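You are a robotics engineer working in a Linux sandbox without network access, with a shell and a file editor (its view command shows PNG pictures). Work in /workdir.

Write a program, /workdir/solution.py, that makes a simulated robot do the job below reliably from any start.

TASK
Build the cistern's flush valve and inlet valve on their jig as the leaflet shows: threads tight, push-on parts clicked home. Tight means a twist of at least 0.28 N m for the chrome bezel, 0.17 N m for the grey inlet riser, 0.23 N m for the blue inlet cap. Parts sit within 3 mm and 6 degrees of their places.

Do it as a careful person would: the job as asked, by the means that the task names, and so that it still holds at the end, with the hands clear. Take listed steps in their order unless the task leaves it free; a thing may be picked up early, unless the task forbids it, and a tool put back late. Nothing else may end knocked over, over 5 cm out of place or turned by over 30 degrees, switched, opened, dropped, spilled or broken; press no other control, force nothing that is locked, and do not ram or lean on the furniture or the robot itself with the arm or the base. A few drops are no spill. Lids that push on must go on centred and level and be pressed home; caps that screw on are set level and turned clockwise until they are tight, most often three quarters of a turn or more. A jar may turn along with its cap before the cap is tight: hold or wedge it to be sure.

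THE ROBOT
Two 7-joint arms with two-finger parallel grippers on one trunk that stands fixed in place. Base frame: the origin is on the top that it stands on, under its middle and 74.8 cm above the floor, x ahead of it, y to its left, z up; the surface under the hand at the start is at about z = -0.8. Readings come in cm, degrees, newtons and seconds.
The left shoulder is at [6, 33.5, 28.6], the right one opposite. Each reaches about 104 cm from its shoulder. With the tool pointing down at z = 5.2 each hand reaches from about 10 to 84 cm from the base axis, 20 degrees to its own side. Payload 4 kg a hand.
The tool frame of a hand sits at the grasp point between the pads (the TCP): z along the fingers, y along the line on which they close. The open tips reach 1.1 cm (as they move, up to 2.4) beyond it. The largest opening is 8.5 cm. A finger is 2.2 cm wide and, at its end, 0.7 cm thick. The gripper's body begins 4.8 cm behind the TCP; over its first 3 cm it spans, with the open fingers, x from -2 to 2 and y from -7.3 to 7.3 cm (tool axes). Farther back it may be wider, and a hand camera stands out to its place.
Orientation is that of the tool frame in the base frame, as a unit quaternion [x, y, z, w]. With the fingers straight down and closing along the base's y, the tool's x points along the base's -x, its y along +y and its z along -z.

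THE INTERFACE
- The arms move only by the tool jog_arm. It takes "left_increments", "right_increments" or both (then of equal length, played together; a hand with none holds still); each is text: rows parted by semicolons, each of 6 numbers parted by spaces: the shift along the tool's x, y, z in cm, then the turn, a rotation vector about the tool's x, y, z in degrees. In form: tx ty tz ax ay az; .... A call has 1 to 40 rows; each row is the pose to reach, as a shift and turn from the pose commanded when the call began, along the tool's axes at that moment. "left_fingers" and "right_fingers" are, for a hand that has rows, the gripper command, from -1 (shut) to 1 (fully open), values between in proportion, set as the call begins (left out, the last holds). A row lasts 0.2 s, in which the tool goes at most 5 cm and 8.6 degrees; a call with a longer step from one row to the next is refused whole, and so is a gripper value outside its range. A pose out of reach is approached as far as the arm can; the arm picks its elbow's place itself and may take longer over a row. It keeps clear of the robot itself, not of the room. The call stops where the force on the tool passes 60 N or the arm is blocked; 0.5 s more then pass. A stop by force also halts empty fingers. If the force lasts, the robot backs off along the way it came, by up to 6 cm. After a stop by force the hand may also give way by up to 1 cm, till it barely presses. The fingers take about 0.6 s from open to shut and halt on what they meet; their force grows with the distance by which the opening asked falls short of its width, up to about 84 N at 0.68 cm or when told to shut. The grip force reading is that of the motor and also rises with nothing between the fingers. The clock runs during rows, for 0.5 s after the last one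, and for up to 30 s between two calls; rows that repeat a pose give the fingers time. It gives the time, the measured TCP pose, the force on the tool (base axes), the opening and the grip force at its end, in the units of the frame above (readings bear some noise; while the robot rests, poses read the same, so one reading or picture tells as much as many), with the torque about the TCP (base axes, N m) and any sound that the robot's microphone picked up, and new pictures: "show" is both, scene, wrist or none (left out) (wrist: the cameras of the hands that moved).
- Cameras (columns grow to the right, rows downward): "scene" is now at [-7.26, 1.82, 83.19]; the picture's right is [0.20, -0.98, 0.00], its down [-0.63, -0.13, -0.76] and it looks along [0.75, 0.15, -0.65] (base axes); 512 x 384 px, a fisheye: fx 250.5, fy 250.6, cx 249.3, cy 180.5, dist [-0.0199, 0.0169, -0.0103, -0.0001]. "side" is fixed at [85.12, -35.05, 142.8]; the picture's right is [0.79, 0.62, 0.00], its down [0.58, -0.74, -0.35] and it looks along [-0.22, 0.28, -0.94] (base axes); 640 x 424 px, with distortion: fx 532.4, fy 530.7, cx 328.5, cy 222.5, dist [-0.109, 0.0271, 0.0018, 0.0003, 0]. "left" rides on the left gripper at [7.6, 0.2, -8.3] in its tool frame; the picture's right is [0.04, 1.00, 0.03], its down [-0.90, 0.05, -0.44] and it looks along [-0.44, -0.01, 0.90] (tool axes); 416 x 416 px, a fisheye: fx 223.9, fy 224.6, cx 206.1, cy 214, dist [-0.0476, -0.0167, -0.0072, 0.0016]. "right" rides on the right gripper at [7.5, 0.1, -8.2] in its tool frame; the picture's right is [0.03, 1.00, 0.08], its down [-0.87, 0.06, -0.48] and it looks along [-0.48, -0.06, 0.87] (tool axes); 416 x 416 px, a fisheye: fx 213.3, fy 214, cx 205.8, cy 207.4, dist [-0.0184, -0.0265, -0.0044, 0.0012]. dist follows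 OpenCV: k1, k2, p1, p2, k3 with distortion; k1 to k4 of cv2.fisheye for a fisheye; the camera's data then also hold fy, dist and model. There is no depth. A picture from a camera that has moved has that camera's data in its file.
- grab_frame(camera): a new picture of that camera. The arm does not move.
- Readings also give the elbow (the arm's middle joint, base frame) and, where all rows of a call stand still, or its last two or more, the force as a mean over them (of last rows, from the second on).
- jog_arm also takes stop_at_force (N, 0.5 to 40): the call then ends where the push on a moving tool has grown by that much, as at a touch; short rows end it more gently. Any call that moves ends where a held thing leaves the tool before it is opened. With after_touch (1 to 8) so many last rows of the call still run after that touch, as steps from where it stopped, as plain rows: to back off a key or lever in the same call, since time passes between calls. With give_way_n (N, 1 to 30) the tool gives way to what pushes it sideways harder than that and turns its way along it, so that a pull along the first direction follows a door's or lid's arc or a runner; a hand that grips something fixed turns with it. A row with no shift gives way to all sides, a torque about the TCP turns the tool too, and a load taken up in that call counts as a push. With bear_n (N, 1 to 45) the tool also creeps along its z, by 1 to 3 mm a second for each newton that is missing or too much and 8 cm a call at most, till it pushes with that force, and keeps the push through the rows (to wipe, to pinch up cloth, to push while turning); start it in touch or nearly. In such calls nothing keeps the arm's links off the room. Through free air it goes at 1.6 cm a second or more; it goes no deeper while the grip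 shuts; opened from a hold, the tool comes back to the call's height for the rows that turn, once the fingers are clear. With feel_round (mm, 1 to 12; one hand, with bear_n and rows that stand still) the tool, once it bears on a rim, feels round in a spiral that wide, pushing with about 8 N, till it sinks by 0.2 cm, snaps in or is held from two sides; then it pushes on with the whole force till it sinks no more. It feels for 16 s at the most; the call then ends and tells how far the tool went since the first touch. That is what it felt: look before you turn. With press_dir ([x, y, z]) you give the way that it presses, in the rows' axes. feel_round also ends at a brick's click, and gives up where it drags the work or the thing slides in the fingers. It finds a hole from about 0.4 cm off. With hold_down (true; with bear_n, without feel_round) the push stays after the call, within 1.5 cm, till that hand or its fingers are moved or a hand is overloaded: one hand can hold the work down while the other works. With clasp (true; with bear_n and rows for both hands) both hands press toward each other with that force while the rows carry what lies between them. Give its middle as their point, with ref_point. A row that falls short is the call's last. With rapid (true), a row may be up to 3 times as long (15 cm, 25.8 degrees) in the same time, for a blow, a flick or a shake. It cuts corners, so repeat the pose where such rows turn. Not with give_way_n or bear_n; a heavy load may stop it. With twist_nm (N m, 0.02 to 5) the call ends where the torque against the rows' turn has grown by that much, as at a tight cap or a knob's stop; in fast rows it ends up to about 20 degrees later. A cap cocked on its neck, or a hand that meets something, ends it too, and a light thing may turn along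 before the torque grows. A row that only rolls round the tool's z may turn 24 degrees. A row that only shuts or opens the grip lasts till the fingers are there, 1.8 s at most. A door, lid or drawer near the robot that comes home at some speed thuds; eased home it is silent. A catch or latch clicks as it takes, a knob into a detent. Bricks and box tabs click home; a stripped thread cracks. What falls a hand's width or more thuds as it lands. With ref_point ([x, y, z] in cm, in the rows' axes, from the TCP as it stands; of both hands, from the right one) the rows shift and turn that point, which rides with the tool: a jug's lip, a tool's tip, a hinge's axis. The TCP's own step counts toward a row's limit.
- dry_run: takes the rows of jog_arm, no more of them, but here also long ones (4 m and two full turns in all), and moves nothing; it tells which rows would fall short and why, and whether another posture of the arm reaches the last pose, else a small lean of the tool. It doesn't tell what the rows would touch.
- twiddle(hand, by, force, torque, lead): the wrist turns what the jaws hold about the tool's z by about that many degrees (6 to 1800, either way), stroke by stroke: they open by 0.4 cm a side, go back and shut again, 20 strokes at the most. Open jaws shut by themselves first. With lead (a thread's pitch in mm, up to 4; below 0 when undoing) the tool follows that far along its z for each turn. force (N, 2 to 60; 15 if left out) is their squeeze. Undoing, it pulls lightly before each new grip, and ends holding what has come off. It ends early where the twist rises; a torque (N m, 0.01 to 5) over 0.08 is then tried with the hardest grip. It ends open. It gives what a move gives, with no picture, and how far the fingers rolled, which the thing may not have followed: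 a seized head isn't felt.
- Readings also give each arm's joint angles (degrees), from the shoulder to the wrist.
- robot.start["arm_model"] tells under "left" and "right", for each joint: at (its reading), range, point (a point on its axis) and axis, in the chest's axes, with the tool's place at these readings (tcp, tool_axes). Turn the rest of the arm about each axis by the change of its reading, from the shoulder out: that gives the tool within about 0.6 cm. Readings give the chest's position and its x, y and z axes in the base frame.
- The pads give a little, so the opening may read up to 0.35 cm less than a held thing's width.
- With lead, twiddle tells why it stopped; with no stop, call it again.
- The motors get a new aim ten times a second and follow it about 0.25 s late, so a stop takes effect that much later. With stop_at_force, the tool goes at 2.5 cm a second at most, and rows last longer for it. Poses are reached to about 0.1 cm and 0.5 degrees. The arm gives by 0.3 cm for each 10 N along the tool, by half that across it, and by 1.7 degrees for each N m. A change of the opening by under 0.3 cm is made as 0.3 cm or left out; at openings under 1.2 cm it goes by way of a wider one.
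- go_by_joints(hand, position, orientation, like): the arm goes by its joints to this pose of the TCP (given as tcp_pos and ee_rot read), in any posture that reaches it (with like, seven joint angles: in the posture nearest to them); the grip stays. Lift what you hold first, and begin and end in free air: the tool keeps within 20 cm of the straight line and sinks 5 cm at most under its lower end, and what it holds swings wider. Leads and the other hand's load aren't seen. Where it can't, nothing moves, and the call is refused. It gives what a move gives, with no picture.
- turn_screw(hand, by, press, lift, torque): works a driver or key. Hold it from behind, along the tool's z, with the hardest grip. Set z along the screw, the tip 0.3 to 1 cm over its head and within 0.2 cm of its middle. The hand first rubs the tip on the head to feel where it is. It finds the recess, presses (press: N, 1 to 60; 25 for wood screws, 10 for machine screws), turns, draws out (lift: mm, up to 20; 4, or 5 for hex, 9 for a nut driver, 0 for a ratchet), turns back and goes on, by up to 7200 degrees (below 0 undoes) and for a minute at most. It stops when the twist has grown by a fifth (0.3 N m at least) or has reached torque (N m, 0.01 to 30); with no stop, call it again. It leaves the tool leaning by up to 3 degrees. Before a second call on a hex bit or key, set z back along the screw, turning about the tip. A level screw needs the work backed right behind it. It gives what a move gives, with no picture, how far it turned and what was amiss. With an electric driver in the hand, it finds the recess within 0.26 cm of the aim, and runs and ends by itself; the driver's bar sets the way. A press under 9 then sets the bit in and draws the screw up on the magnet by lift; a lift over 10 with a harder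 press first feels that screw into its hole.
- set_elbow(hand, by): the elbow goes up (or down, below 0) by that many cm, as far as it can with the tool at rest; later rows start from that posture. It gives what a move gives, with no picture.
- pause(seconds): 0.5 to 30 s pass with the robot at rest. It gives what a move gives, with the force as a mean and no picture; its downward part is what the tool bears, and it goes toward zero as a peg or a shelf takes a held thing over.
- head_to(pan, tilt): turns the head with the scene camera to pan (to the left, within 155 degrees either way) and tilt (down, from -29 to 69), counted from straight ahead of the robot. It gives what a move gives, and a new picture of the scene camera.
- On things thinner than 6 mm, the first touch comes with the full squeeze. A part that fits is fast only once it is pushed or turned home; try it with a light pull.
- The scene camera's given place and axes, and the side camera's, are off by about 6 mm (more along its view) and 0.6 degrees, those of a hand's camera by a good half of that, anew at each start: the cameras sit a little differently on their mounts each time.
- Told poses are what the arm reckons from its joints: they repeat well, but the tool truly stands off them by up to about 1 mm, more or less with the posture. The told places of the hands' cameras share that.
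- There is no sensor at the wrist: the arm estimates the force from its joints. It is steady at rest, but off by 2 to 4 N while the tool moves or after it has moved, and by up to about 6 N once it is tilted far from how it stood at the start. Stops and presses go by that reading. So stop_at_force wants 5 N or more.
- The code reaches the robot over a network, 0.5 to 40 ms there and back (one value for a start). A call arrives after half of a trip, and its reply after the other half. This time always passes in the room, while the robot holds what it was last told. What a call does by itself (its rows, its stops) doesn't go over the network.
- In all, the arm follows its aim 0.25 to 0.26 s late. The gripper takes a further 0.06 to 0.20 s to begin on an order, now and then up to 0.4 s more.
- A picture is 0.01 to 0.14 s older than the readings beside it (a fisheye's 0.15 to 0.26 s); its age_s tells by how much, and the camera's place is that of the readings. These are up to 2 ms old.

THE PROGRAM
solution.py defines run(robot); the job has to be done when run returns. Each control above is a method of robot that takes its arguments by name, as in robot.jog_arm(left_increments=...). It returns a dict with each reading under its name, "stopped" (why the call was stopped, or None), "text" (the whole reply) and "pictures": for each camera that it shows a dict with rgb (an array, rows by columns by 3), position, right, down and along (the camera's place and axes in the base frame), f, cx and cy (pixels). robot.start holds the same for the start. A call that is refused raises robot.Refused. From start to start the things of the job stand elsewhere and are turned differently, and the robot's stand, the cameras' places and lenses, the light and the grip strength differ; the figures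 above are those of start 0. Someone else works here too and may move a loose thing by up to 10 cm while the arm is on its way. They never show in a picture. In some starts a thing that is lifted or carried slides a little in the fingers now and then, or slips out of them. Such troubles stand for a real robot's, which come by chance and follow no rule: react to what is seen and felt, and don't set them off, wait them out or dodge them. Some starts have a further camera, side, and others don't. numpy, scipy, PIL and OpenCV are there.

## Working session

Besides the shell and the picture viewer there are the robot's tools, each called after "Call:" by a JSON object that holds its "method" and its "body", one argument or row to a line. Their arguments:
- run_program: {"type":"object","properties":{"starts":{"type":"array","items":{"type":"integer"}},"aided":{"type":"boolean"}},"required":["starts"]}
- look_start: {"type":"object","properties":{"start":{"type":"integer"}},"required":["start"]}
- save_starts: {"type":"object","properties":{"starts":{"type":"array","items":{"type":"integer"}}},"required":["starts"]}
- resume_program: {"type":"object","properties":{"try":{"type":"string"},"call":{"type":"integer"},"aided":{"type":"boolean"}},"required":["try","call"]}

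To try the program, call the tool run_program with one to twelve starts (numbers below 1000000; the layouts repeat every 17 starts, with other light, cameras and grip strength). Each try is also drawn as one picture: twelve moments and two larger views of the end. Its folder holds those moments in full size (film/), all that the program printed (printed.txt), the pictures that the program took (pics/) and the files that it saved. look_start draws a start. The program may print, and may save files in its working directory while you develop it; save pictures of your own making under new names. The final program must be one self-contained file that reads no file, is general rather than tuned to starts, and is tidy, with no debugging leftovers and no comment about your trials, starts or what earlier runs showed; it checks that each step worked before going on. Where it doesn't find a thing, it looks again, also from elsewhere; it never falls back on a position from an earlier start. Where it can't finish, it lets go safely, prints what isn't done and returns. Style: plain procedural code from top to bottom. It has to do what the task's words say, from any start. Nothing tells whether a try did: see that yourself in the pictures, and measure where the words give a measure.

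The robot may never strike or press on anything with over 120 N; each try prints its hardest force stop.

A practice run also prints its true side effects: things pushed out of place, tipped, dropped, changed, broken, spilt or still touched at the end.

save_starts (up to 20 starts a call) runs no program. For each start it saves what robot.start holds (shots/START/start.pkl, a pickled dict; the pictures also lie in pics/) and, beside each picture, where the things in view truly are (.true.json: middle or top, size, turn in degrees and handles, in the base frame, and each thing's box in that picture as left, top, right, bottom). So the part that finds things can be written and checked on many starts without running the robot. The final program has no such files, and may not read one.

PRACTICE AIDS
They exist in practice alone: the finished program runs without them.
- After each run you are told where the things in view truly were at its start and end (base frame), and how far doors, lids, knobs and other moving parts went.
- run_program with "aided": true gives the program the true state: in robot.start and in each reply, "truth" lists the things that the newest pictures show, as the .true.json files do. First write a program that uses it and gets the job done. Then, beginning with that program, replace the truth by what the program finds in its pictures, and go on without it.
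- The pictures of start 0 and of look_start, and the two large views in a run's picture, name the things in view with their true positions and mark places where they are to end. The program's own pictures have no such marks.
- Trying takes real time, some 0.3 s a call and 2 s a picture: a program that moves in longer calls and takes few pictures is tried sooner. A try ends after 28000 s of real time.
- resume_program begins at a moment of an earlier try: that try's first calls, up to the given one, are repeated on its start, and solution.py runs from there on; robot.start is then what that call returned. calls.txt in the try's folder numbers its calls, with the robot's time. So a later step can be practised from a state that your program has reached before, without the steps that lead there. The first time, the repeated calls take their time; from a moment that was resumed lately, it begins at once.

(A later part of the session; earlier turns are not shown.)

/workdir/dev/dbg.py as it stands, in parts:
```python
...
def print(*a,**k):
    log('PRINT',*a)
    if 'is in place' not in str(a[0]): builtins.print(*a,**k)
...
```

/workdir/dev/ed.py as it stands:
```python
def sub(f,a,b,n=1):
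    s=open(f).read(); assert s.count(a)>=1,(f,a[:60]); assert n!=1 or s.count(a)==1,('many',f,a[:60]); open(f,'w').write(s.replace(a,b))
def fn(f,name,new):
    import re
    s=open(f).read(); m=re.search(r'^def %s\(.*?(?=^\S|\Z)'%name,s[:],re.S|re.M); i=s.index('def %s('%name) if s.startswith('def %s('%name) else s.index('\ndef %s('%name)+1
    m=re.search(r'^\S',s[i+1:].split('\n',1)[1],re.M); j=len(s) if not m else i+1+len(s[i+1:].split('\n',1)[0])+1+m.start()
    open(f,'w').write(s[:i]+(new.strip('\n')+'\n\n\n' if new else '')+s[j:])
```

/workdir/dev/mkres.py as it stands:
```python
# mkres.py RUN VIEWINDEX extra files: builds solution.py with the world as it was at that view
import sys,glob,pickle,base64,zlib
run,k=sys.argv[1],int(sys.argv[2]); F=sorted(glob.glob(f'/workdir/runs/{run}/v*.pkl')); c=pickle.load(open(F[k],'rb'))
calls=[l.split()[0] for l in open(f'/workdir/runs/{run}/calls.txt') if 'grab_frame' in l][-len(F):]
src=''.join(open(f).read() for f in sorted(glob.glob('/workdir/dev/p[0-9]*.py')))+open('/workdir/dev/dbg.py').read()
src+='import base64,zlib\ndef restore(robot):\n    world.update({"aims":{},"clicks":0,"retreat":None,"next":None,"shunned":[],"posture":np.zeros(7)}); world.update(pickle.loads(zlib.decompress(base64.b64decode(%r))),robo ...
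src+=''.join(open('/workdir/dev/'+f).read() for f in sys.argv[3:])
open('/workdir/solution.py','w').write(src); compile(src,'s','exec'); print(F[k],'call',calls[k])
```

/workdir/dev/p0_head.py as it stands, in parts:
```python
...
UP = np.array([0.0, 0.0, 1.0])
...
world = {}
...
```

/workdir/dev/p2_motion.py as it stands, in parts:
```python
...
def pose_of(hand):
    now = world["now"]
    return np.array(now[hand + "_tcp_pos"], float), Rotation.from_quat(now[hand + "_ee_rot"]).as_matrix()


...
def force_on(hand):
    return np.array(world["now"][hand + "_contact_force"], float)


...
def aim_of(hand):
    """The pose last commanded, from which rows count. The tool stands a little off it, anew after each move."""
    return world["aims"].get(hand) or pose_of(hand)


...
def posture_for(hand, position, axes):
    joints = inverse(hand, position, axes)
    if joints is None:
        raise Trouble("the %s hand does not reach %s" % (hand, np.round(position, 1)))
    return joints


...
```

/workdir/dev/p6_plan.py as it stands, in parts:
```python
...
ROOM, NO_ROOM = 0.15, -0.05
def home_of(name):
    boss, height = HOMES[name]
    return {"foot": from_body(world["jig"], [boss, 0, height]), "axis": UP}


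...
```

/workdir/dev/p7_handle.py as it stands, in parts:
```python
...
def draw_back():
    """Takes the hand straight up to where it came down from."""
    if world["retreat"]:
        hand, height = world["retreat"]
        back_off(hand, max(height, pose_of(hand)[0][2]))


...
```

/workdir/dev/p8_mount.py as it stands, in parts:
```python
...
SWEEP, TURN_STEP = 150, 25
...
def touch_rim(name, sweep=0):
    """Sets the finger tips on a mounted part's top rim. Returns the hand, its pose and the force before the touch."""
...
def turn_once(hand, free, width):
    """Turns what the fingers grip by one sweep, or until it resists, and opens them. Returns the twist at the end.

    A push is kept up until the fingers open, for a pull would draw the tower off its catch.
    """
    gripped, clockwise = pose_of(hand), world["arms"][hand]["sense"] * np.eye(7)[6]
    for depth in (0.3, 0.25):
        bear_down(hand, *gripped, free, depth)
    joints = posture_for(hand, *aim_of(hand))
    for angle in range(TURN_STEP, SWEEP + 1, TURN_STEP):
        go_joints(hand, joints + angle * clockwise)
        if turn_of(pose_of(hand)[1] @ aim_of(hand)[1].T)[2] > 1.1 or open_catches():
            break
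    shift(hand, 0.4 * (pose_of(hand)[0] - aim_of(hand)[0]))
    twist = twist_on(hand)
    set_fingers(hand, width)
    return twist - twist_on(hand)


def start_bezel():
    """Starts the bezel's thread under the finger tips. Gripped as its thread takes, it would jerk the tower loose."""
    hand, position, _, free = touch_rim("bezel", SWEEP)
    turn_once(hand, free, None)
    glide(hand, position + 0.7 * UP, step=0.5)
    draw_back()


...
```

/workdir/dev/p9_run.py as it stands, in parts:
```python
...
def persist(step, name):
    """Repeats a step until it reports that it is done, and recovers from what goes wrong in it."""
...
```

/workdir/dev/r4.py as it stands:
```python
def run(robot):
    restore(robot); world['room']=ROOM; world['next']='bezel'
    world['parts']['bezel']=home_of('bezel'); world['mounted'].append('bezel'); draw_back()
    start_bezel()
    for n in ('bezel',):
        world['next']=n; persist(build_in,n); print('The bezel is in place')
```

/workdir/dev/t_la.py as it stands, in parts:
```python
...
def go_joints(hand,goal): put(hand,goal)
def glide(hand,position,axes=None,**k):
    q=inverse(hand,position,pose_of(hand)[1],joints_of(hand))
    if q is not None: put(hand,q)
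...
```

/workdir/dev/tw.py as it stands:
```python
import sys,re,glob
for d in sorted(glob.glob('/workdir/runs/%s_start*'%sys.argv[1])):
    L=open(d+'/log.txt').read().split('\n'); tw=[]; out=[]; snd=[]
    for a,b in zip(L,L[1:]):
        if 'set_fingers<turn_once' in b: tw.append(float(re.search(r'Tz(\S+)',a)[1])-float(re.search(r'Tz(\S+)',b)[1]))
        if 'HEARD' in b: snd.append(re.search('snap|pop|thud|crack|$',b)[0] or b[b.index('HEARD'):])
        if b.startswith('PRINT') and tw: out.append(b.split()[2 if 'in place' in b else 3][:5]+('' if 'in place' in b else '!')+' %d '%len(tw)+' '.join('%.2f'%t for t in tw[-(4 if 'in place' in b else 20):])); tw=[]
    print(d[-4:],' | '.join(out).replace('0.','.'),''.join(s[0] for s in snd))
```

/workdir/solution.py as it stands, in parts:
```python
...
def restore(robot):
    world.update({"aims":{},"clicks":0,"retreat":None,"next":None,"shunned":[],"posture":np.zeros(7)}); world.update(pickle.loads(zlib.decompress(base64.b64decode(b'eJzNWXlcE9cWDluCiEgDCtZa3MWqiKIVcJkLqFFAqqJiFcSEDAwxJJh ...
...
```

```bash
cd /workdir/dev; head -48 ../runs/045_start1015/log.txt | cut -c1-150; grep -n "HEARD\|PRINT" ../runs/045_start1015/log.txt | cut -c1-160; python3 tw.py 045;  grep -n -B3 "HEARD pop" ../runs/044_start1015/log.txt | cut -c1-160
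```

```text
   back_off<draw_back t694 l [51.96  5.79 21.88]  F [-0.4 -0.7 -0.2] Tz-0.02 w 8.51 0.1 e[-1  4  0]  
   set_fingers<go_over<touch_ t695 l [51.96  5.79 21.88]  F [-0.5 -0.6 -0.2] Tz-0.02 w 8.51 0.1 e[0 0 0]  
   go_joints<route<travel<go_ t699 l [51.86  5.71 21.72]  F [2.4 0.6 2.8] Tz0.01 w 8.51 0.0 e[-4 -1 -3]  
   wait<look<go_over<touch_ri t700 l [51.86  5.72 21.72]  F [2.3 0.5 2.6] Tz0.02 w 8.51 0.1 e[-4  0 -3]  
 home bezel [ 0.1   0.15 -0.  ] score 0.58
   glide<touch_rim<start_beze t701 l [52.03  5.86 20.8 ]  F [1.  0.  3.9] Tz0.02 w 4.03 0.2 e[3 0 1]  
   glide<touch_rim<start_beze t702 l [51.97  5.88 19.29]  F [ 0.5 -0.7  2.5] Tz0.00 w 4.03 0.2 e[-3  2  0]  
   creep<touch_rim<start_beze t703 l [51.99  5.88 19.15]  F [1.5 0.5 3. ] Tz0.03 w 4.03 0.0 e[-1  2  1]  
   creep<touch_rim<start_beze t704 l [52.01  5.85 19.  ]  F [0.9 0.  3.2] Tz0.01 w 4.03 0.0 e[ 1 -1  1]  
   creep<touch_rim<start_beze t704 l [52.01  5.86 18.88]  F [ 0.4 -0.5  3. ] Tz0.01 w 4.03 0.2 e[1 0 4]  
   creep<touch_rim<start_beze t705 l [52.01  5.87 18.69]  F [0.5 0.2 3.9] Tz0.03 w 4.03 0.1 e[1 1 0]  
   creep<touch_rim<start_beze t706 l [52.01  5.87 18.69]  F [0.5 0.5 5.3] Tz0.04 w 4.03 0.4 e[ 1  1 15]  
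   bear_down<turn_once<start_ t706 l [52.03  5.86 18.68]  F [ 0.   1.2 10. ] Tz0.03 w 4.03 0.8 e[ 3 -3 44]  
   bear_down<turn_once<start_ t707 l [52.03  5.88 18.67]  F [-0.5  0.9 14.9] Tz0.04 w 4.07 1.5 e[ 6 -7 68]  
   go_joints<turn_once<start_ t709 l [52.06  5.82 18.66]  F [ 0.  -0.9 14.3] Tz0.02 w 4.07 1.7 e[  9 -13  67]  
   go_joints<turn_once<start_ t711 l [52.06  5.78 18.64]  F [-0.9 -0.4 13.2] Tz0.12 w 4.07 2.1 e[  9 -17  65]  
   go_joints<turn_once<start_ t713 l [52.04  5.73 18.64]  F [ 0.6 -0.5 13.7] Tz0.08 w 4.07 1.9 e[  7 -22  65]  
   go_joints<turn_once<start_ t715 l [51.99  5.68 18.64]  F [ 1.1 -2.4 11. ] Tz0.14 w 4.07 1.6 e[  2 -27  65]  
   go_joints<turn_once<start_ t717 l [51.95  5.64 18.63]  F [-0.7 -5.6 10.2] Tz0.12 w 4.07 1.0 e[ -2 -31  64]  
   go_joints<turn_once<start_ t719 l [51.98  5.74 18.62]  F [-0.3 -3.8 12.1] Tz0.01 w 4.07 2.1 e[  1 -21  63]  HEARD pop
   turn_once<start_bezel t719 l [52.    5.73 18.62]  F [-0.8 -3.1  8.7] Tz0.00 w 4.07 2.0 e[  2 -14  38]  
   set_fingers<turn_once<star t720 l [52.01  5.73 18.62]  F [-0.9 -3.1  8.6] Tz0.00 w 4.07 1.4 e[  3 -14  38]  
   glide<start_bezel t721 l [52.01  5.87 19.51]  F [ 1.6 -0.4 -0.1] Tz-0.01 w 4.03 0.1 e[1 1 2]  HEARD snap
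   back_off<draw_back<start_b t722 l [52.    5.85 21.72]  F [1.7 0.3 0.5] Tz-0.03 w 4.03 0.0 e[ 0 -1 -3]  
   set_fingers<go_over<screw< t724 l [52.    5.86 21.7 ]  F [1.5 0.1 0.8] Tz-0.04 w 8.47 0.0 e[ 0  1 -2]  
   go_joints<route<travel<go_ t728 l [51.95  5.78 21.64]  F [ 0.5 -0.1  2.3] Tz0.03 w 8.47 0.1 e[ 1 -2  1]  
   go_joints<route<travel<go_ t733 l [51.88  5.69 21.58]  F [ 0.8 -1.   1.1] Tz0.05 w 8.47 0.1 e[-2 -3  0]  
   wait<look<go_over<screw<fa t734 l [51.88  5.7  21.59]  F [ 0.7 -0.8  1. ] Tz0.05 w 8.47 0.1 e[-2 -2  1]  
 home bezel [ 0.1   0.14 -0.  ] score 0.56
   glide<screw<fasten t735 l [52.06  5.86 16.83]  F [1.  0.3 3.7] Tz0.03 w 6.08 0.0 e[ 5  0 -3]  
   go_joints<screw<fasten<fas t736 l [52.04  5.86 16.87]  F [1.  0.4 3.8] Tz0.03 w 6.08 0.1 e[3 0 1]  
   set_fingers<screw<fasten<f t737 l [52.04  5.85 16.89]  F [0.9 0.2 4.3] Tz0.04 w 5.02 38.3 e[ 3 -1  3]  
   bear_down<turn_once<screw t738 l [52.05  5.85 16.89]  F [0.  0.8 9.2] Tz0.04 w 5.02 38.6 e[ 5  0 33]  
   bear_down<turn_once<screw t738 l [52.03  5.86 16.89]  F [ 0.1  1.  13.2] Tz0.09 w 5.02 38.6 e[ 6  0 58]  
   go_joints<turn_once<screw< t740 l [52.06  5.81 16.88]  F [ 1.7 -1.8 11.7] Tz0.02 w 5.02 38.4 e[ 9 -5 57]  
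   go_joints<turn_once<screw< t742 l [52.04  5.73 16.85]  F [ 0.1 -2.4 10.4] Tz0.07 w 5.02 38.1 e[  7 -13  54]  
   go_joints<turn_once<screw< t744 l [51.99  5.7  16.8 ]  F [ 0.3 -3.2  8. ] Tz0.03 w 5.02 38.1 e[  2 -16  49]  HEARD pop
   turn_once<screw<fasten t745 l [51.98  5.69 16.83]  F [ 0.9 -2.2  6. ] Tz0.00 w 5.02 38.1 e[  0 -11  33]  
   set_fingers<turn_once<scre t747 l [51.98  5.7  16.83]  F [ 1.4 -1.3  1.5] Tz0.00 w 6.12 0.0 e[  0 -10  33]  HEARD snap
   go_joints<screw<fasten<fas t751 l [52.02  5.82 16.89]  F [1.4 0.1 1.9] Tz0.00 w 6.12 0.0 e[ 2 -3  3]  
   set_fingers<screw<fasten<f t752 l [51.99  5.86 16.89]  F [1.3 0.  2.3] Tz-0.01 w 5.02 26.3 e[-1  1  3]  
   bear_down<turn_once<screw t753 l [52.    5.86 16.89]  F [0.1 0.8 7.3] Tz-0.01 w 5.02 26.8 e[ 0  1 33]  
   bear_down<turn_once<screw t754 l [52.01  5.86 16.89]  F [-1.3  1.7 10.9] Tz-0.01 w 5.02 26.9 e[ 5 -1 58]  
   go_joints<turn_once<screw< t756 l [52.02  5.81 16.87]  F [ 0.1 -1.   9.3] Tz0.10 w 5.02 26.8 e[ 6 -6 56]  
   go_joints<turn_once<screw< t758 l [52.02  5.76 16.82]  F [-0.3 -0.8  8.3] Tz0.00 w 5.02 26.3 e[  6 -11  51]  
   go_joints<turn_once<screw< t759 l [51.99  5.71 16.81]  F [ 0.7 -0.7  9.7] Tz0.01 w 5.02 26.3 e[  3 -16  50]  
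   go_joints<turn_once<screw< t761 l [51.94  5.69 16.8 ]  F [-0.9 -2.6 10. ] Tz-0.04 w 5.02 26.1 e[ -2 -18  49]  
   go_joints<turn_once<screw< t763 l [51.9   5.69 16.77]  F [-3.3 -1.8 10.3] Tz0.07 w 4.98 25.8 e[ -6 -18  46]  
20:   go_joints<turn_once<start_ t719 l [51.98  5.74 18.62]  F [-0.3 -3.8 12.1] Tz0.01 w 4.07 2.1 e[  1 -21  63]  HEARD pop
23:   glide<start_bezel t721 l [52.01  5.87 19.51]  F [ 1.6 -0.4 -0.1] Tz-0.01 w 4.03 0.1 e[1 1 2]  HEARD snap
37:   go_joints<turn_once<screw< t744 l [51.99  5.7  16.8 ]  F [ 0.3 -3.2  8. ] Tz0.03 w 5.02 38.1 e[  2 -16  49]  HEARD pop
39:   set_fingers<turn_once<scre t747 l [51.98  5.7  16.83]  F [ 1.4 -1.3  1.5] Tz0.00 w 6.12 0.0 e[  0 -10  33]  HEARD snap
162:PRINT The bezel is in place
1015 bezel 12 .33 .39 .59 .69 psps
543-   go_joints<turn_once<screw< t708 l [52.01  5.71 16.87]  F [ 0.4 -0.1 11.3] Tz-0.02 w 5.02 32.2 e[  0 -17  56]  
544-   go_joints<turn_once<screw< t710 l [51.99  5.69 16.86]  F [ 1.1 -2.4 10.9] Tz0.05 w 5.02 32.3 e[ -2 -19  55]  
545-   go_joints<turn_once<screw< t712 l [51.95  5.66 16.85]  F [ 0.2 -2.6 10.7] Tz0.09 w 5.02 32.3 e[ -6 -22  54]  
546:   go_joints<turn_once<screw< t714 l [51.95  5.7  16.82]  F [-2.2 -2.  10.6] Tz0.12 w 4.98 32.1 e[ -6 -18  51]  HEARD pop
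--
631-   go_joints<turn_once<screw< t880 l [52.12  5.8  16.54]  F [ 0.  -1.7  6. ] Tz0.34 w 5.05 22.3 e[ 10 -12  23]  
632-   go_joints<turn_once<screw< t882 l [51.99  5.76 16.39]  F [ 0.9 -3.9  4.7] Tz0.42 w 5.05 24.5 e[ -3 -16   8]  
633-   go_joints<turn_once<screw< t884 l [51.9   5.79 16.29]  F [-1.8 -3.9  2.6] Tz0.27 w 5.02 20.8 e[-12 -13  -2]  
634:   go_joints<turn_once<screw< t886 l [52.01  5.92 16.33]  F [ 0.3 -1.1  1.1] Tz0.05 w 4.98 18.4 e[-1  0  2]  HEARD pop
--
640-   bear_down<turn_once<screw t896 l [52.06  5.84 16.83]  F [ 0.9 -1.1  8.8] Tz0.08 w 5.05 21.7 e[ 6 -5 52]  
641-   go_joints<turn_once<screw< t898 l [52.07  5.83 16.52]  F [ 0.6 -2.2  6.3] Tz0.40 w 5.05 24.2 e[ 7 -6 21]  
642-   go_joints<turn_once<screw< t900 l [51.97  5.83 16.36]  F [-0.1 -3.1  4.2] Tz0.26 w 5.02 19.4 e[-3 -6  5]  
643:   go_joints<turn_once<screw< t902 l [51.95  5.88 16.36]  F [ 0.7 -2.2  4.5] Tz0.06 w 4.98 17.7 e[-5 -1  5]  HEARD pop
--
649-   bear_down<turn_once<screw t911 l [52.04  5.82 16.87]  F [-1.5 -1.8  9.7] Tz0.09 w 5.05 26.5 e[ 3 -6 56]  
650-   go_joints<turn_once<screw< t913 l [52.04  5.84 16.53]  F [ 1.1 -3.6  4.8] Tz0.27 w 5.02 21.4 e[ 3 -4 22]  
651-   go_joints<turn_once<screw< t915 l [51.98  5.81 16.38]  F [ 0.  -2.5  4. ] Tz0.25 w 5.02 22.5 e[-3 -7  7]  
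652:   go_joints<turn_once<screw< t917 l [51.97  5.88 16.33]  F [ 0.1 -1.3  1.4] Tz0.06 w 5.05 23.1 e[-4  0  2]  HEARD pop
```

```bash
cd /workdir/dev; cat p1_arm.py | sed -n 25,66p
python3 - <<'E'
from ed import *
sub('p8_mount.py','''    joints = posture_for(hand, *aim_of(hand))
    for angle in range(TURN_STEP, SWEEP + 1, TURN_STEP):
        go_joints(hand, joints + angle * clockwise)
''','''    for _ in range(SWEEP // TURN_STEP):
        position, axes = aim_of(hand)
        go_joints(hand, posture_for(hand, np.r_[pose_of(hand)[0][:2], position[2]], axes) + TURN_STEP * clockwise)
''')
E
sed 's/^    start_bezel()$//' r4.py > r5.py
python3 mkres.py 044_start1017 61 r5.py
```

```text
    arm = world["arms"][hand]
    q = (np.atleast_2d(joints) * arm["sense"]).T
    turn = about("z", q[0]) @ about("y", q[1])
    elbow = arm["shoulder"] + turn @ arm["upper"]
    turn = turn @ about("z", q[2]) @ about("y", q[3])
    wrist = elbow + turn @ arm["fore"]
    turn = turn @ about("z", q[4]) @ about("y", q[5]) @ about("z", q[6]) @ arm["tool"]
    return elbow, wrist, wrist + arm["hand"] * turn[:, :, 2], turn


def inverse(hand, position, axes, like=np.zeros(7)):
    """Joint angles that give this pose with room to move, the elbow up and the arm rolled like this. Or None."""
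    arm = world["arms"][hand]
    upper, fore = arm["upper"], arm["fore"]
    swivel, usual_roll = (like * arm["sense"])[[2, 4]]
    d = position - arm["hand"] * axes[:, 2] - arm["shoulder"]
    a = 2 * upper[2] * fore[2]
    b = 2 * upper[1] * fore[2] * np.sin(np.radians(swivel))
    c = d @ d - upper @ upper - fore @ fore - 2 * upper[1] * fore[1] * np.cos(np.radians(swivel))
    if abs(c) >= np.hypot(a, b):
        return None
    bend = np.degrees(np.arctan2(b, a) + np.arccos(c / np.hypot(a, b)))
    elbow = about("z", swivel) @ about("y", bend)
    v = upper + elbow @ fore
    out = np.hypot(d[0], d[1])
    if out < abs(v[1]) + 6.0:
        return None
    pan = bearing(d) - np.degrees(np.arcsin(v[1] / out))
    lift = np.degrees(np.arctan2(np.sqrt(out ** 2 - v[1] ** 2), d[2]) - np.arctan2(v[0], v[2]))
    m = (about("z", pan) @ about("y", lift) @ elbow).T @ axes @ arm["tool"].T
    roll = bearing(m[:, 2])
    pitch = np.degrees(np.arccos(np.clip(m[2, 2], -1, 1)))
    spin = bearing([-m[2, 0], m[2, 1]])
    if abs(roll - usual_roll) > 110:
        roll, pitch, spin = wrap(roll + 180), -pitch, wrap(spin + 180)
    q = np.array([wrap(pan), lift, swivel, bend, roll, pitch, spin]) * arm["sense"]
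    spare = np.array([[50, 50], [10, 10], [10, 10], [16, 4], [10, 10], [6, 6], [12, 12]])
    if np.any(q < arm["range"][:, 0] + spare[:, 0]) or np.any(q > arm["range"][:, 1] - spare[:, 1]):
        return None
    return q


/workdir/runs/044_start1017/v061_putin-bezel.pkl call 526
```

Call:
{"method": "resume_program", "body": {
  "try": "044_start1017",
  "call": 526
}}

```text
start 1017: the program ran to its end; ended at 924 s after 117 calls; force stops 0; side effects: none; picture: runs/046_start1017/film.png
truly, at the start (base frame, cm): black base gasket middle [34.3, -23.6, -0.4]; red flush seal middle [43.2, 2.9, -0.4]; white overflow tube middle [18.8, -6.7, 4.4], turned 127.0 degrees; blue float middle [10.4, -4.7, 1.0], turned 142.0 degrees; green centre button middle [37.3, -0.9, 1.7], turned -136.0 degrees; black float cup middle [45.6, -16.8, 1.2], turned -84.0 degrees; yellow inlet filter middle [55.0, -26.8, 0.9], turned -84.0 degrees; orange diaphragm middle [53.1, -19.3, -0.3], turned 73.0 degrees; grey valve seat middle [38.9, -15.1, 1.4], turned 115.0 degrees; white valve tower middle [19.5, 19.3, 2.1], turned -179.0 degrees; chrome bezel middle [17.9, 0.5, 0.3], turned -16.0 degrees; teal ring button middle [60.2, -15.9, 0.0], turned -101.0 degrees; grey inlet riser middle [72.4, -4.0, 7.7], turned -14.0 degrees; blue inlet cap middle [67.8, -17.0, 0.9], turned -9.0 degrees; leaflet middle [62.6, 17.8, 11.6], turned -18.0 degrees
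truly, at the end (base frame, cm): black base gasket middle [44.3, -7.6, 3.0]; red flush seal middle [44.2, -7.5, 4.7]; white overflow tube middle [44.3, -7.5, 8.6], turned 141.0 degrees; blue float middle [44.2, -7.5, 7.2], turned -154.0 degrees; green centre button middle [37.3, -0.9, 1.7], turned -136.0 degrees; black float cup middle [45.6, -16.8, 1.2], turned -84.0 degrees; yellow inlet filter middle [55.0, -26.8, 0.9], turned -84.0 degrees; orange diaphragm middle [53.1, -19.3, -0.3], turned 73.0 degrees; grey valve seat middle [44.2, -7.6, 2.7], turned 69.0 degrees; white valve tower middle [44.2, -7.5, 10.0], turned -150.0 degrees; chrome bezel middle [44.2, -7.5, 15.6], turned -146.0 degrees; teal ring button middle [60.2, -15.9, 0.0], turned -101.0 degrees; grey inlet riser middle [72.4, -4.0, 7.7], turned -14.0 degrees; blue inlet cap middle [67.8, -17.0, 0.9], turned -9.0 degrees; leaflet middle [62.6, 17.8, 11.6], turned -18.0 degrees
```

```bash
cd /workdir/dev; cat ../runs/046_start1017/log.txt | grep "turn_once\|PRINT" | cut -c1-150 | sed -n '1,18p;60,90p'; python3 tw.py 046; python3 mkres.py 044_start1017 61 r4.py
```

```text
   bear_down<turn_once<screw t717 r [44.16 -7.54 17.4 ]  F [-1.2 -1.5  5.5] Tz0.08 w 5.18 36.0 e[ 1 -1 34]  
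   bear_down<turn_once<screw t718 r [44.15 -7.53 17.4 ]  F [-1.3 -2.4 10.9] Tz0.09 w 5.18 36.8 e[ 3  1 59]  
   go_joints<turn_once<screw< t720 r [44.18 -7.53 17.38]  F [-2.6 -3.4 11.5] Tz-0.02 w 5.18 36.5 e[ 3  0 57]  
   go_joints<turn_once<screw< t722 r [44.19 -7.54 17.37]  F [-3.7 -1.8 10.8] Tz0.07 w 5.18 35.8 e[ 1 -1 56]  
   go_joints<turn_once<screw< t724 r [44.21 -7.5  17.34]  F [-1.2 -1.9  9.7] Tz0.10 w 5.18 36.5 e[ 2  4 53]  HEARD pop
   turn_once<screw<fasten t725 r [44.21 -7.5  17.34]  F [-0.5 -1.7  6.1] Tz0.08 w 5.18 36.5 e[ 1  2 32]  
   set_fingers<turn_once<scre t727 r [44.18 -7.5  17.34]  F [-0.1 -0.6  0.2] Tz0.07 w 6.34 0.2 e[-2  2 32]  HEARD snap
   bear_down<turn_once<screw t733 r [44.18 -7.53 17.36]  F [-1.5 -1.5  6. ] Tz-0.05 w 5.25 33.3 e[ 3  1 30]  
   bear_down<turn_once<screw t734 r [44.17 -7.53 17.36]  F [-1.1 -2.3  9.5] Tz-0.04 w 5.25 33.9 e[ 5  5 55]  
   go_joints<turn_once<screw< t736 r [44.16 -7.53 17.36]  F [-4.  -4.1 12.4] Tz0.06 w 5.25 34.4 e[-1  0 55]  
   go_joints<turn_once<screw< t738 r [44.15 -7.52 17.35]  F [-4.  -2.9  8.6] Tz-0.13 w 5.25 33.9 e[-1  1 54]  
   go_joints<turn_once<screw< t740 r [44.14 -7.51 17.34]  F [-5.  -2.3  8. ] Tz-0.01 w 5.25 33.8 e[-1  1 53]  
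   go_joints<turn_once<screw< t742 r [44.13 -7.48 17.33]  F [-4.2 -1.6  8. ] Tz0.02 w 5.25 33.4 e[-1  3 52]  
   go_joints<turn_once<screw< t744 r [44.14 -7.47 17.31]  F [-3.  -2.   8.9] Tz0.01 w 5.25 33.9 e[ 1  1 50]  
   go_joints<turn_once<screw< t746 r [44.15 -7.46 17.3 ]  F [-1.6 -0.9  9.6] Tz-0.01 w 5.25 33.7 e[ 1  1 49]  
   turn_once<screw<fasten t746 r [44.14 -7.46 17.3 ]  F [-1.  -0.3  6.1] Tz-0.03 w 5.25 33.1 e[ 0  1 29]  
   set_fingers<turn_once<scre t748 r [44.14 -7.45 17.3 ]  F [-0.3 -0.2 -0.2] Tz-0.07 w 6.37 0.2 e[ 0  2 29]  
   bear_down<turn_once<screw t759 r [44.17 -7.5  17.33]  F [-2.  -1.3  5.7] Tz-0.05 w 5.18 16.9 e[ 1  4 27]  
   go_joints<turn_once<screw< t866 r [44.17 -7.53 17.37]  F [-3.5 -3.6 11.5] Tz0.03 w 5.28 23.0 e[ 0  0 56]  
   go_joints<turn_once<screw< t868 r [44.15 -7.52 17.36]  F [-4.4 -2.4  8.8] Tz-0.03 w 5.28 23.4 e[-2  1 55]  
   go_joints<turn_once<screw< t870 r [44.15 -7.5  17.35]  F [-3.9 -0.8 10. ] Tz-0.09 w 5.28 23.0 e[ 0  2 54]  
   go_joints<turn_once<screw< t872 r [44.14 -7.48 17.33]  F [-1.9 -3.6  9.7] Tz-0.03 w 5.28 23.0 e[-1  2 52]  
   go_joints<turn_once<screw< t874 r [44.15 -7.47 17.32]  F [-2.7 -1.5 10.1] Tz0.06 w 5.28 23.3 e[ 1  1 51]  
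   go_joints<turn_once<screw< t876 r [44.16 -7.46 17.31]  F [-2.5 -0.4  8.4] Tz0.17 w 5.28 23.2 e[ 1  1 50]  
   turn_once<screw<fasten t876 r [44.16 -7.46 17.31]  F [-1.7  0.   4.9] Tz0.16 w 5.28 23.3 e[ 1  1 30]  
   set_fingers<turn_once<scre t878 r [44.15 -7.47 17.3 ]  F [-0.5  1.2 -1.1] Tz0.13 w 6.27 0.0 e[ 0  0 29]  
   bear_down<turn_once<screw t888 r [44.17 -7.47 17.36]  F [-1.4 -1.3  5.8] Tz0.14 w 5.28 28.5 e[-2  6 30]  
   bear_down<turn_once<screw t889 r [44.17 -7.48 17.36]  F [-2.  -0.8  9.3] Tz0.13 w 5.28 28.5 e[-1  7 55]  
   go_joints<turn_once<screw< t891 r [44.18 -7.47 17.35]  F [-2.5 -3.5  8.7] Tz0.06 w 5.28 28.3 e[ 1  1 54]  
   go_joints<turn_once<screw< t893 r [44.19 -7.48 17.34]  F [-2.5 -3.2  8. ] Tz-0.07 w 5.28 28.8 e[ 1 -1 53]  
   go_joints<turn_once<screw< t895 r [44.19 -7.48 17.33]  F [-0.8 -2.7 10. ] Tz0.09 w 5.28 28.0 e[ 0  0 52]  
   go_joints<turn_once<screw< t897 r [44.21 -7.54 17.33]  F [-1.8 -2.   9.7] Tz0.01 w 5.25 28.6 e[ 2 -6 52]  
   go_joints<turn_once<screw< t899 r [44.19 -7.54 17.32]  F [-2.7 -0.8  8.2] Tz-0.04 w 5.25 28.9 e[-2  0 51]  
   go_joints<turn_once<screw< t901 r [44.19 -7.55 17.31]  F [-3.2 -2.4  9.7] Tz0.17 w 5.25 28.3 e[ 0 -1 50]  
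   turn_once<screw<fasten t902 r [44.19 -7.55 17.31]  F [-2.4 -1.6  5.7] Tz0.16 w 5.25 28.3 e[ 0 -1 30]  
   set_fingers<turn_once<scre t904 r [44.19 -7.54 17.31]  F [-1.6 -1.1  0. ] Tz0.14 w 6.37 0.1 e[ 0  0 30]  
   bear_down<turn_once<screw t914 r [44.19 -7.51 17.37]  F [-0.4 -1.   4.8] Tz-0.02 w 5.25 19.3 e[ 0  0 31]  
   bear_down<turn_once<screw t915 r [44.19 -7.51 17.37]  F [-1.2 -1.6  8.6] Tz0.00 w 5.25 19.4 e[ 3  2 56]  
   go_joints<turn_once<screw< t917 r [44.19 -7.52 17.37]  F [-3.4 -3.2  8.7] Tz0.15 w 5.25 18.9 e[ 0 -1 56]  
   go_joints<turn_once<screw< t920 r [44.21 -7.49 17.35]  F [-2.8 -3.   9.1] Tz0.75 w 5.25 24.9 e[ 2  3 54]  
   turn_once<screw<fasten t920 r [44.21 -7.49 17.36]  F [-2.3 -2.3  5.2] Tz0.73 w 5.25 24.6 e[ 1  2 33]  
   set_fingers<turn_once<scre t922 r [44.21 -7.49 17.35]  F [-1.   0.4 -1.3] Tz0.10 w 6.37 0.1 e[ 1  2 32]  
PRINT The bezel is in place
1017 bezel 9 .06 .03 .02 .63 ps
/workdir/runs/044_start1017/v061_putin-bezel.pkl call 526
```

Call:
{"method": "resume_program", "body": {
  "try": "044_start1017",
  "call": 526
}}

```text
start 1017: the program ran to its end; ended at 932 s after 129 calls; force stops 0; side effects: none; picture: runs/047_start1017/film.png
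truly, at the start (base frame, cm): black base gasket middle [34.3, -23.6, -0.4]; red flush seal middle [43.2, 2.9, -0.4]; white overflow tube middle [18.8, -6.7, 4.4], turned 127.0 degrees; blue float middle [10.4, -4.7, 1.0], turned 142.0 degrees; green centre button middle [37.3, -0.9, 1.7], turned -136.0 degrees; black float cup middle [45.6, -16.8, 1.2], turned -84.0 degrees; yellow inlet filter middle [55.0, -26.8, 0.9], turned -84.0 degrees; orange diaphragm middle [53.1, -19.3, -0.3], turned 73.0 degrees; grey valve seat middle [38.9, -15.1, 1.4], turned 115.0 degrees; white valve tower middle [19.5, 19.3, 2.1], turned -179.0 degrees; chrome bezel middle [17.9, 0.5, 0.3], turned -16.0 degrees; teal ring button middle [60.2, -15.9, 0.0], turned -101.0 degrees; grey inlet riser middle [72.4, -4.0, 7.7], turned -14.0 degrees; blue inlet cap middle [67.8, -17.0, 0.9], turned -9.0 degrees; leaflet middle [62.6, 17.8, 11.6], turned -18.0 degrees
truly, at the end (base frame, cm): black base gasket middle [44.3, -7.6, 3.0]; green centre button middle [37.3, -0.9, 1.7], turned -136.0 degrees; black float cup middle [45.6, -16.8, 1.2], turned -84.0 degrees; yellow inlet filter middle [55.0, -26.8, 0.9], turned -84.0 degrees; orange diaphragm middle [53.1, -19.3, -0.3], turned 73.0 degrees; grey valve seat middle [44.2, -7.6, 2.7], turned 69.0 degrees; white valve tower middle [44.2, -7.5, 10.0], turned -151.0 degrees; chrome bezel middle [44.2, -7.5, 15.6], turned -146.0 degrees; teal ring button middle [60.2, -15.9, 0.0], turned -101.0 degrees; grey inlet riser middle [72.4, -4.0, 7.7], turned -14.0 degrees; blue inlet cap middle [67.8, -17.0, 0.9], turned -9.0 degrees; leaflet middle [62.6, 17.8, 11.6], turned -18.0 degrees
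```

```bash
cd /workdir/dev; cat ../runs/047_start1017/log.txt | cut -c1-150 | sed -n '5,50p'; python3 tw.py 047
```

```text
 home bezel [-0.01  0.05 -0.  ] score 0.55
   glide<touch_rim<start_beze t714 r [44.15 -7.52 21.41]  F [ 1.  -0.5  0.7] Tz-0.02 w 4.29 0.2 e[1 2 2]  
   glide<touch_rim<start_beze t715 r [44.15 -7.55 19.88]  F [-1.2  0.  -0.2] Tz0.16 w 4.29 0.1 e[ 1 -1 -1]  
   creep<touch_rim<start_beze t716 r [44.16 -7.56 19.78]  F [-1.5 -1.3  0.1] Tz0.15 w 4.29 0.0 e[ 2 -2  4]  
   creep<touch_rim<start_beze t717 r [44.16 -7.55 19.62]  F [-0.7 -0.1 -0.7] Tz0.15 w 4.29 0.2 e[ 2 -1  3]  
   creep<touch_rim<start_beze t717 r [44.15 -7.57 19.38]  F [-1.6 -0.1  0. ] Tz0.08 w 4.29 0.1 e[ 1 -3 -6]  
   creep<touch_rim<start_beze t718 r [44.16 -7.56 19.36]  F [-0.8 -0.1  0.7] Tz0.11 w 4.29 0.1 e[ 2 -2  7]  
   creep<touch_rim<start_beze t719 r [44.17 -7.55 19.35]  F [-1.2 -0.4  3.7] Tz0.10 w 4.29 0.5 e[ 3 -1 21]  
   bear_down<turn_once<start_ t720 r [44.19 -7.54 19.35]  F [-2.6 -1.4  9.3] Tz0.12 w 4.29 0.4 e[ 5  1 51]  
   bear_down<turn_once<start_ t720 r [44.16 -7.55 19.34]  F [-2.5 -1.3 11.8] Tz0.12 w 4.29 2.4 e[ 7  4 75]  
   go_joints<turn_once<start_ t722 r [44.19 -7.53 19.33]  F [-2.1 -2.6 13.5] Tz0.04 w 4.29 2.0 e[ 3  2 74]  
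   go_joints<turn_once<start_ t724 r [44.24 -7.53 19.32]  F [-3.9 -3.  12.4] Tz0.13 w 4.29 2.1 e[ 5  0 73]  
   go_joints<turn_once<start_ t726 r [44.26 -7.55 19.31]  F [-5. -3. 13.] Tz-0.02 w 4.29 1.9 e[ 2 -2 72]  
   go_joints<turn_once<start_ t728 r [44.25 -7.55 19.3 ]  F [-3.3 -1.8 13. ] Tz0.01 w 4.32 3.3 e[-1  0 71]  
   go_joints<turn_once<start_ t730 r [44.24 -7.58 19.29]  F [-2.4 -3.2 12.1] Tz0.14 w 4.29 2.4 e[-1 -3 70]  
   go_joints<turn_once<start_ t732 r [44.24 -7.57 19.28]  F [-3.8 -4.1 12.2] Tz0.11 w 4.32 3.7 e[ 0  1 69]  
   turn_once<start_bezel t733 r [44.23 -7.57 19.28]  F [-2.8 -3.3  7.1] Tz0.11 w 4.29 1.2 e[-1  1 41]  
   set_fingers<turn_once<star t734 r [44.23 -7.57 19.29]  F [-2.6 -3.3  6.9] Tz0.12 w 4.29 1.5 e[-1  1 42]  
   glide<start_bezel t735 r [44.17 -7.58 20.11]  F [-1.1 -0.9 -2.6] Tz0.02 w 4.29 0.0 e[ 3 -4  2]  
   back_off<draw_back<start_b t736 r [44.15 -7.55 22.42]  F [-2.4 -0.8  0. ] Tz0.00 w 4.29 0.4 e[ 1 -1  8]  
   set_fingers<go_over<screw< t737 r [44.15 -7.55 22.37]  F [-2.5 -0.8  0. ] Tz0.00 w 8.51 0.0 e[ 0  0 -5]  
   go_joints<route<travel<go_ t742 r [44.18 -7.62 22.2 ]  F [-0.5 -1.1  0.3] Tz0.10 w 8.51 0.2 e[ 2 -3 -4]  
   go_joints<route<travel<go_ t746 r [44.18 -7.63 22.13]  F [-0.2 -1.2 -0.4] Tz0.10 w 8.51 0.2 e[ 2 -5 -3]  
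   wait<look<go_over<screw<fa t747 r [44.17 -7.63 22.13]  F [-0.2 -1.3 -0.4] Tz0.10 w 8.51 0.0 e[ 1 -5 -3]  
 home bezel [-0.03  0.04 -0.  ] score 0.54
   glide<screw<fasten t749 r [44.1  -7.58 17.32]  F [-0.3 -1.7  1. ] Tz0.03 w 6.34 0.0 e[-3 -4 -4]  
   go_joints<screw<fasten<fas t750 r [44.1  -7.58 17.36]  F [-0.5  0.3  1.3] Tz-0.02 w 6.34 0.0 e[-3 -4  0]  
   set_fingers<screw<fasten<f t751 r [44.14 -7.57 17.39]  F [1.2 0.7 2. ] Tz-0.06 w 5.28 38.9 e[ 1 -3  3]  
   bear_down<turn_once<screw t752 r [44.16 -7.55 17.39]  F [-0.3 -0.2  7.3] Tz-0.06 w 5.28 39.3 e[-1 -2 33]  
   bear_down<turn_once<screw t752 r [44.17 -7.54 17.38]  F [-1.6 -1.3 13. ] Tz-0.06 w 5.28 39.3 e[ 1  2 57]  
   go_joints<turn_once<screw< t754 r [44.19 -7.55 17.37]  F [-3.6 -1.8 12.2] Tz0.13 w 5.28 39.2 e[ 2 -1 56]  
   go_joints<turn_once<screw< t756 r [44.18 -7.55 17.36]  F [-3.1 -2.6 11.4] Tz0.07 w 5.28 39.1 e[-1  0 55]  
   go_joints<turn_once<screw< t758 r [44.18 -7.55 17.35]  F [-4.  -4.  11.2] Tz-0.05 w 5.28 38.5 e[ 0  0 54]  
   go_joints<turn_once<screw< t760 r [44.18 -7.54 17.34]  F [-2.6 -2.2  8.9] Tz0.05 w 5.28 39.3 e[ 0  1 53]  
   go_joints<turn_once<screw< t762 r [44.19 -7.55 17.34]  F [-0.7 -3.3  9.6] Tz0.00 w 5.28 39.1 e[ 1 -1 53]  
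   go_joints<turn_once<screw< t764 r [44.2  -7.58 17.33]  F [-2.  -2.4  9.4] Tz0.00 w 5.28 39.7 e[ 1 -3 52]  
   turn_once<screw<fasten t765 r [44.19 -7.58 17.33]  F [-1.4 -2.1  5.7] Tz0.00 w 5.28 38.6 e[ 0 -2 31]  
   set_fingers<turn_once<scre t766 r [44.17 -7.59 17.33]  F [-1.2 -1.7 -0.6] Tz-0.03 w 6.34 0.0 e[-2 -3 31]  
   go_joints<screw<fasten<fas t771 r [44.19 -7.56 17.4 ]  F [-0.5  0.  -0.8] Tz-0.01 w 6.34 0.1 e[-2  0  3]  
   go_joints<screw<fasten<fas t776 r [44.16 -7.58 17.36]  F [-1.  -0.8 -1.5] Tz0.06 w 6.34 0.1 e[ 0 -5  0]  
   set_fingers<screw<fasten<f t777 r [44.17 -7.57 17.39]  F [ 0.3 -0.3 -1.3] Tz0.07 w 5.25 30.6 e[ 1 -4  3]  
   bear_down<turn_once<screw t777 r [44.19 -7.56 17.38]  F [-0.9 -1.   4.1] Tz0.07 w 5.25 30.7 e[ 0 -4 32]  
   bear_down<turn_once<screw t778 r [44.2  -7.55 17.38]  F [-2.  -1.7  8. ] Tz0.07 w 5.25 30.8 e[ 2 -2 57]  
   go_joints<turn_once<screw< t780 r [44.21 -7.55 17.37]  F [-3.2 -3.2 10.5] Tz0.01 w 5.25 29.8 e[ 1  0 56]  
   go_joints<turn_once<screw< t782 r [44.25 -7.51 17.35]  F [-2.2 -1.1  7.4] Tz0.06 w 5.25 30.5 e[ 4  4 54]  HEARD pop
   turn_once<screw<fasten t783 r [44.27 -7.5  17.35]  F [-2.2 -1.5  4. ] Tz0.05 w 5.25 30.5 e[ 4  3 32]  
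1017 bezel 9 .04 .02 .04 1.02 ps
```

```bash
cd /workdir/dev; grep -n -B8 -A3 "HEARD snap" ../runs/044_start1017/log.txt | sed -n 14,27p | cut -c1-150
cat > r6.py <<'E'
def run(robot):
    restore(robot); world['room']=ROOM; world['next']='bezel'
    world['parts']['bezel']=home_of('bezel'); world['mounted'].append('bezel'); draw_back()
    hand, position, axes, free = touch_rim("bezel", SWEEP)
    top=pose_of(hand)[0]
    for k in range(9):
        turn_once(hand, free, None)
        glide(hand, top + 0.5 * UP, step=0.5)
        go_joints(hand, posture_for(hand, top+0.5*UP, axes))
        free=force_on(hand)
        glide(hand, top - 0.1 * UP)
    glide(hand, top + 0.5 * UP, step=0.5); draw_back()
    for n in ('bezel',):
        world['next']=n; persist(build_in,n); print('The bezel is in place')
E
python3 mkres.py 044_start1017 61 r6.py
```

```text
484-   bear_down<push_until_click t667 r [44.19 -7.54 18.19]  F [-1.4 -1.8 12.9] Tz0.14 w 2.08 0.2 e[19  7 73]  
485-   bear_down<push_until_click t668 r [44.2  -7.58 18.18]  F [-1.  -0.8 15.7] Tz0.08 w 2.11 0.5 e[24  8 92]  
486-   bear_down<push_until_click t668 r [44.21 -7.53 18.18]  F [-0.5 -2.7 19.5] Tz0.13 w 2.11 0.9 e[ 29  13 112]  
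487-   bear_down<push_until_click t669 r [44.19 -7.56 18.18]  F [-1.1 -2.  22.3] Tz0.07 w 2.11 0.7 e[ 29  18 132]  
488-   bear_down<push_until_click t670 r [44.22 -7.54 18.17]  F [-0.6 -1.  25.5] Tz0.08 w 2.11 1.3 e[ 35  24 151]  
489-   bear_down<push_until_click t670 r [44.24 -7.55 18.15]  F [-1.2 -0.8 28.9] Tz0.08 w 2.11 1.5 e[ 41  27 169]  
490-   bear_down<push_until_click t671 r [44.23 -7.55 18.15]  F [-1.1 -1.4 32.2] Tz0.08 w 2.11 1.9 e[ 47  29 189]  
491-   bear_down<push_until_click t672 r [44.2  -7.52 18.14]  F [-0.8 -1.9 35.5] Tz0.05 w 2.11 2.8 e[ 50  35 208]  
492:   bear_down<push_until_click t673 r [44.13 -7.58 18.07]  F [-1.2 -1.5 37.8] Tz0.02 w 2.11 3.0 e[ 46  36 221]  HEARD snap
493-   glide<press<fasten t674 r [44.16 -7.6  18.87]  F [ 0.6 -1.7 -2.5] Tz-0.02 w 2.08 0.0 e[2 1 1]  
494-   back_off<draw_back<press t676 r [44.09 -7.64 21.57]  F [-2.   1.  -1.3] Tz-0.06 w 2.08 0.1 e[-5 -3  1]  
495-DONE tower ['snap'] t676
--
532-   go_joints<screw<fasten<fas t715 r [44.13 -7.55 17.36]  F [-1.6  0.3  1.1] Tz0.05 w 6.34 0.1 e[ 0 -3  0]  
/workdir/runs/044_start1017/v061_putin-bezel.pkl call 526
```

Call:
{"method": "resume_program", "body": {
  "try": "044_start1017",
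  "call": 526
}}

```text
start 1017: the program ran to its end; ended at 951 s after 149 calls; force stops 0; side effects: none; picture: runs/048_start1017/film.png
truly, at the start (base frame, cm): black base gasket middle [34.3, -23.6, -0.4]; red flush seal middle [43.2, 2.9, -0.4]; white overflow tube middle [18.8, -6.7, 4.4], turned 127.0 degrees; blue float middle [10.4, -4.7, 1.0], turned 142.0 degrees; green centre button middle [37.3, -0.9, 1.7], turned -136.0 degrees; black float cup middle [45.6, -16.8, 1.2], turned -84.0 degrees; yellow inlet filter middle [55.0, -26.8, 0.9], turned -84.0 degrees; orange diaphragm middle [53.1, -19.3, -0.3], turned 73.0 degrees; grey valve seat middle [38.9, -15.1, 1.4], turned 115.0 degrees; white valve tower middle [19.5, 19.3, 2.1], turned -179.0 degrees; chrome bezel middle [17.9, 0.5, 0.3], turned -16.0 degrees; teal ring button middle [60.2, -15.9, 0.0], turned -101.0 degrees; grey inlet riser middle [72.4, -4.0, 7.7], turned -14.0 degrees; blue inlet cap middle [67.8, -17.0, 0.9], turned -9.0 degrees; leaflet middle [62.6, 17.8, 11.6], turned -18.0 degrees
truly, at the end (base frame, cm): green centre button middle [37.3, -0.9, 1.7], turned -136.0 degrees; black float cup middle [45.6, -16.8, 1.2], turned -84.0 degrees; yellow inlet filter middle [55.0, -26.8, 0.9], turned -84.0 degrees; orange diaphragm middle [53.1, -19.3, -0.3], turned 73.0 degrees; white valve tower middle [44.2, -7.5, 10.0], turned -150.0 degrees; chrome bezel middle [44.2, -7.5, 15.6], turned -146.0 degrees; teal ring button middle [60.2, -15.9, 0.0], turned -101.0 degrees; grey inlet riser middle [72.4, -4.0, 7.7], turned -14.0 degrees; blue inlet cap middle [67.8, -17.0, 0.9], turned -9.0 degrees; leaflet middle [62.6, 17.8, 11.6], turned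 -18.0 degrees
```

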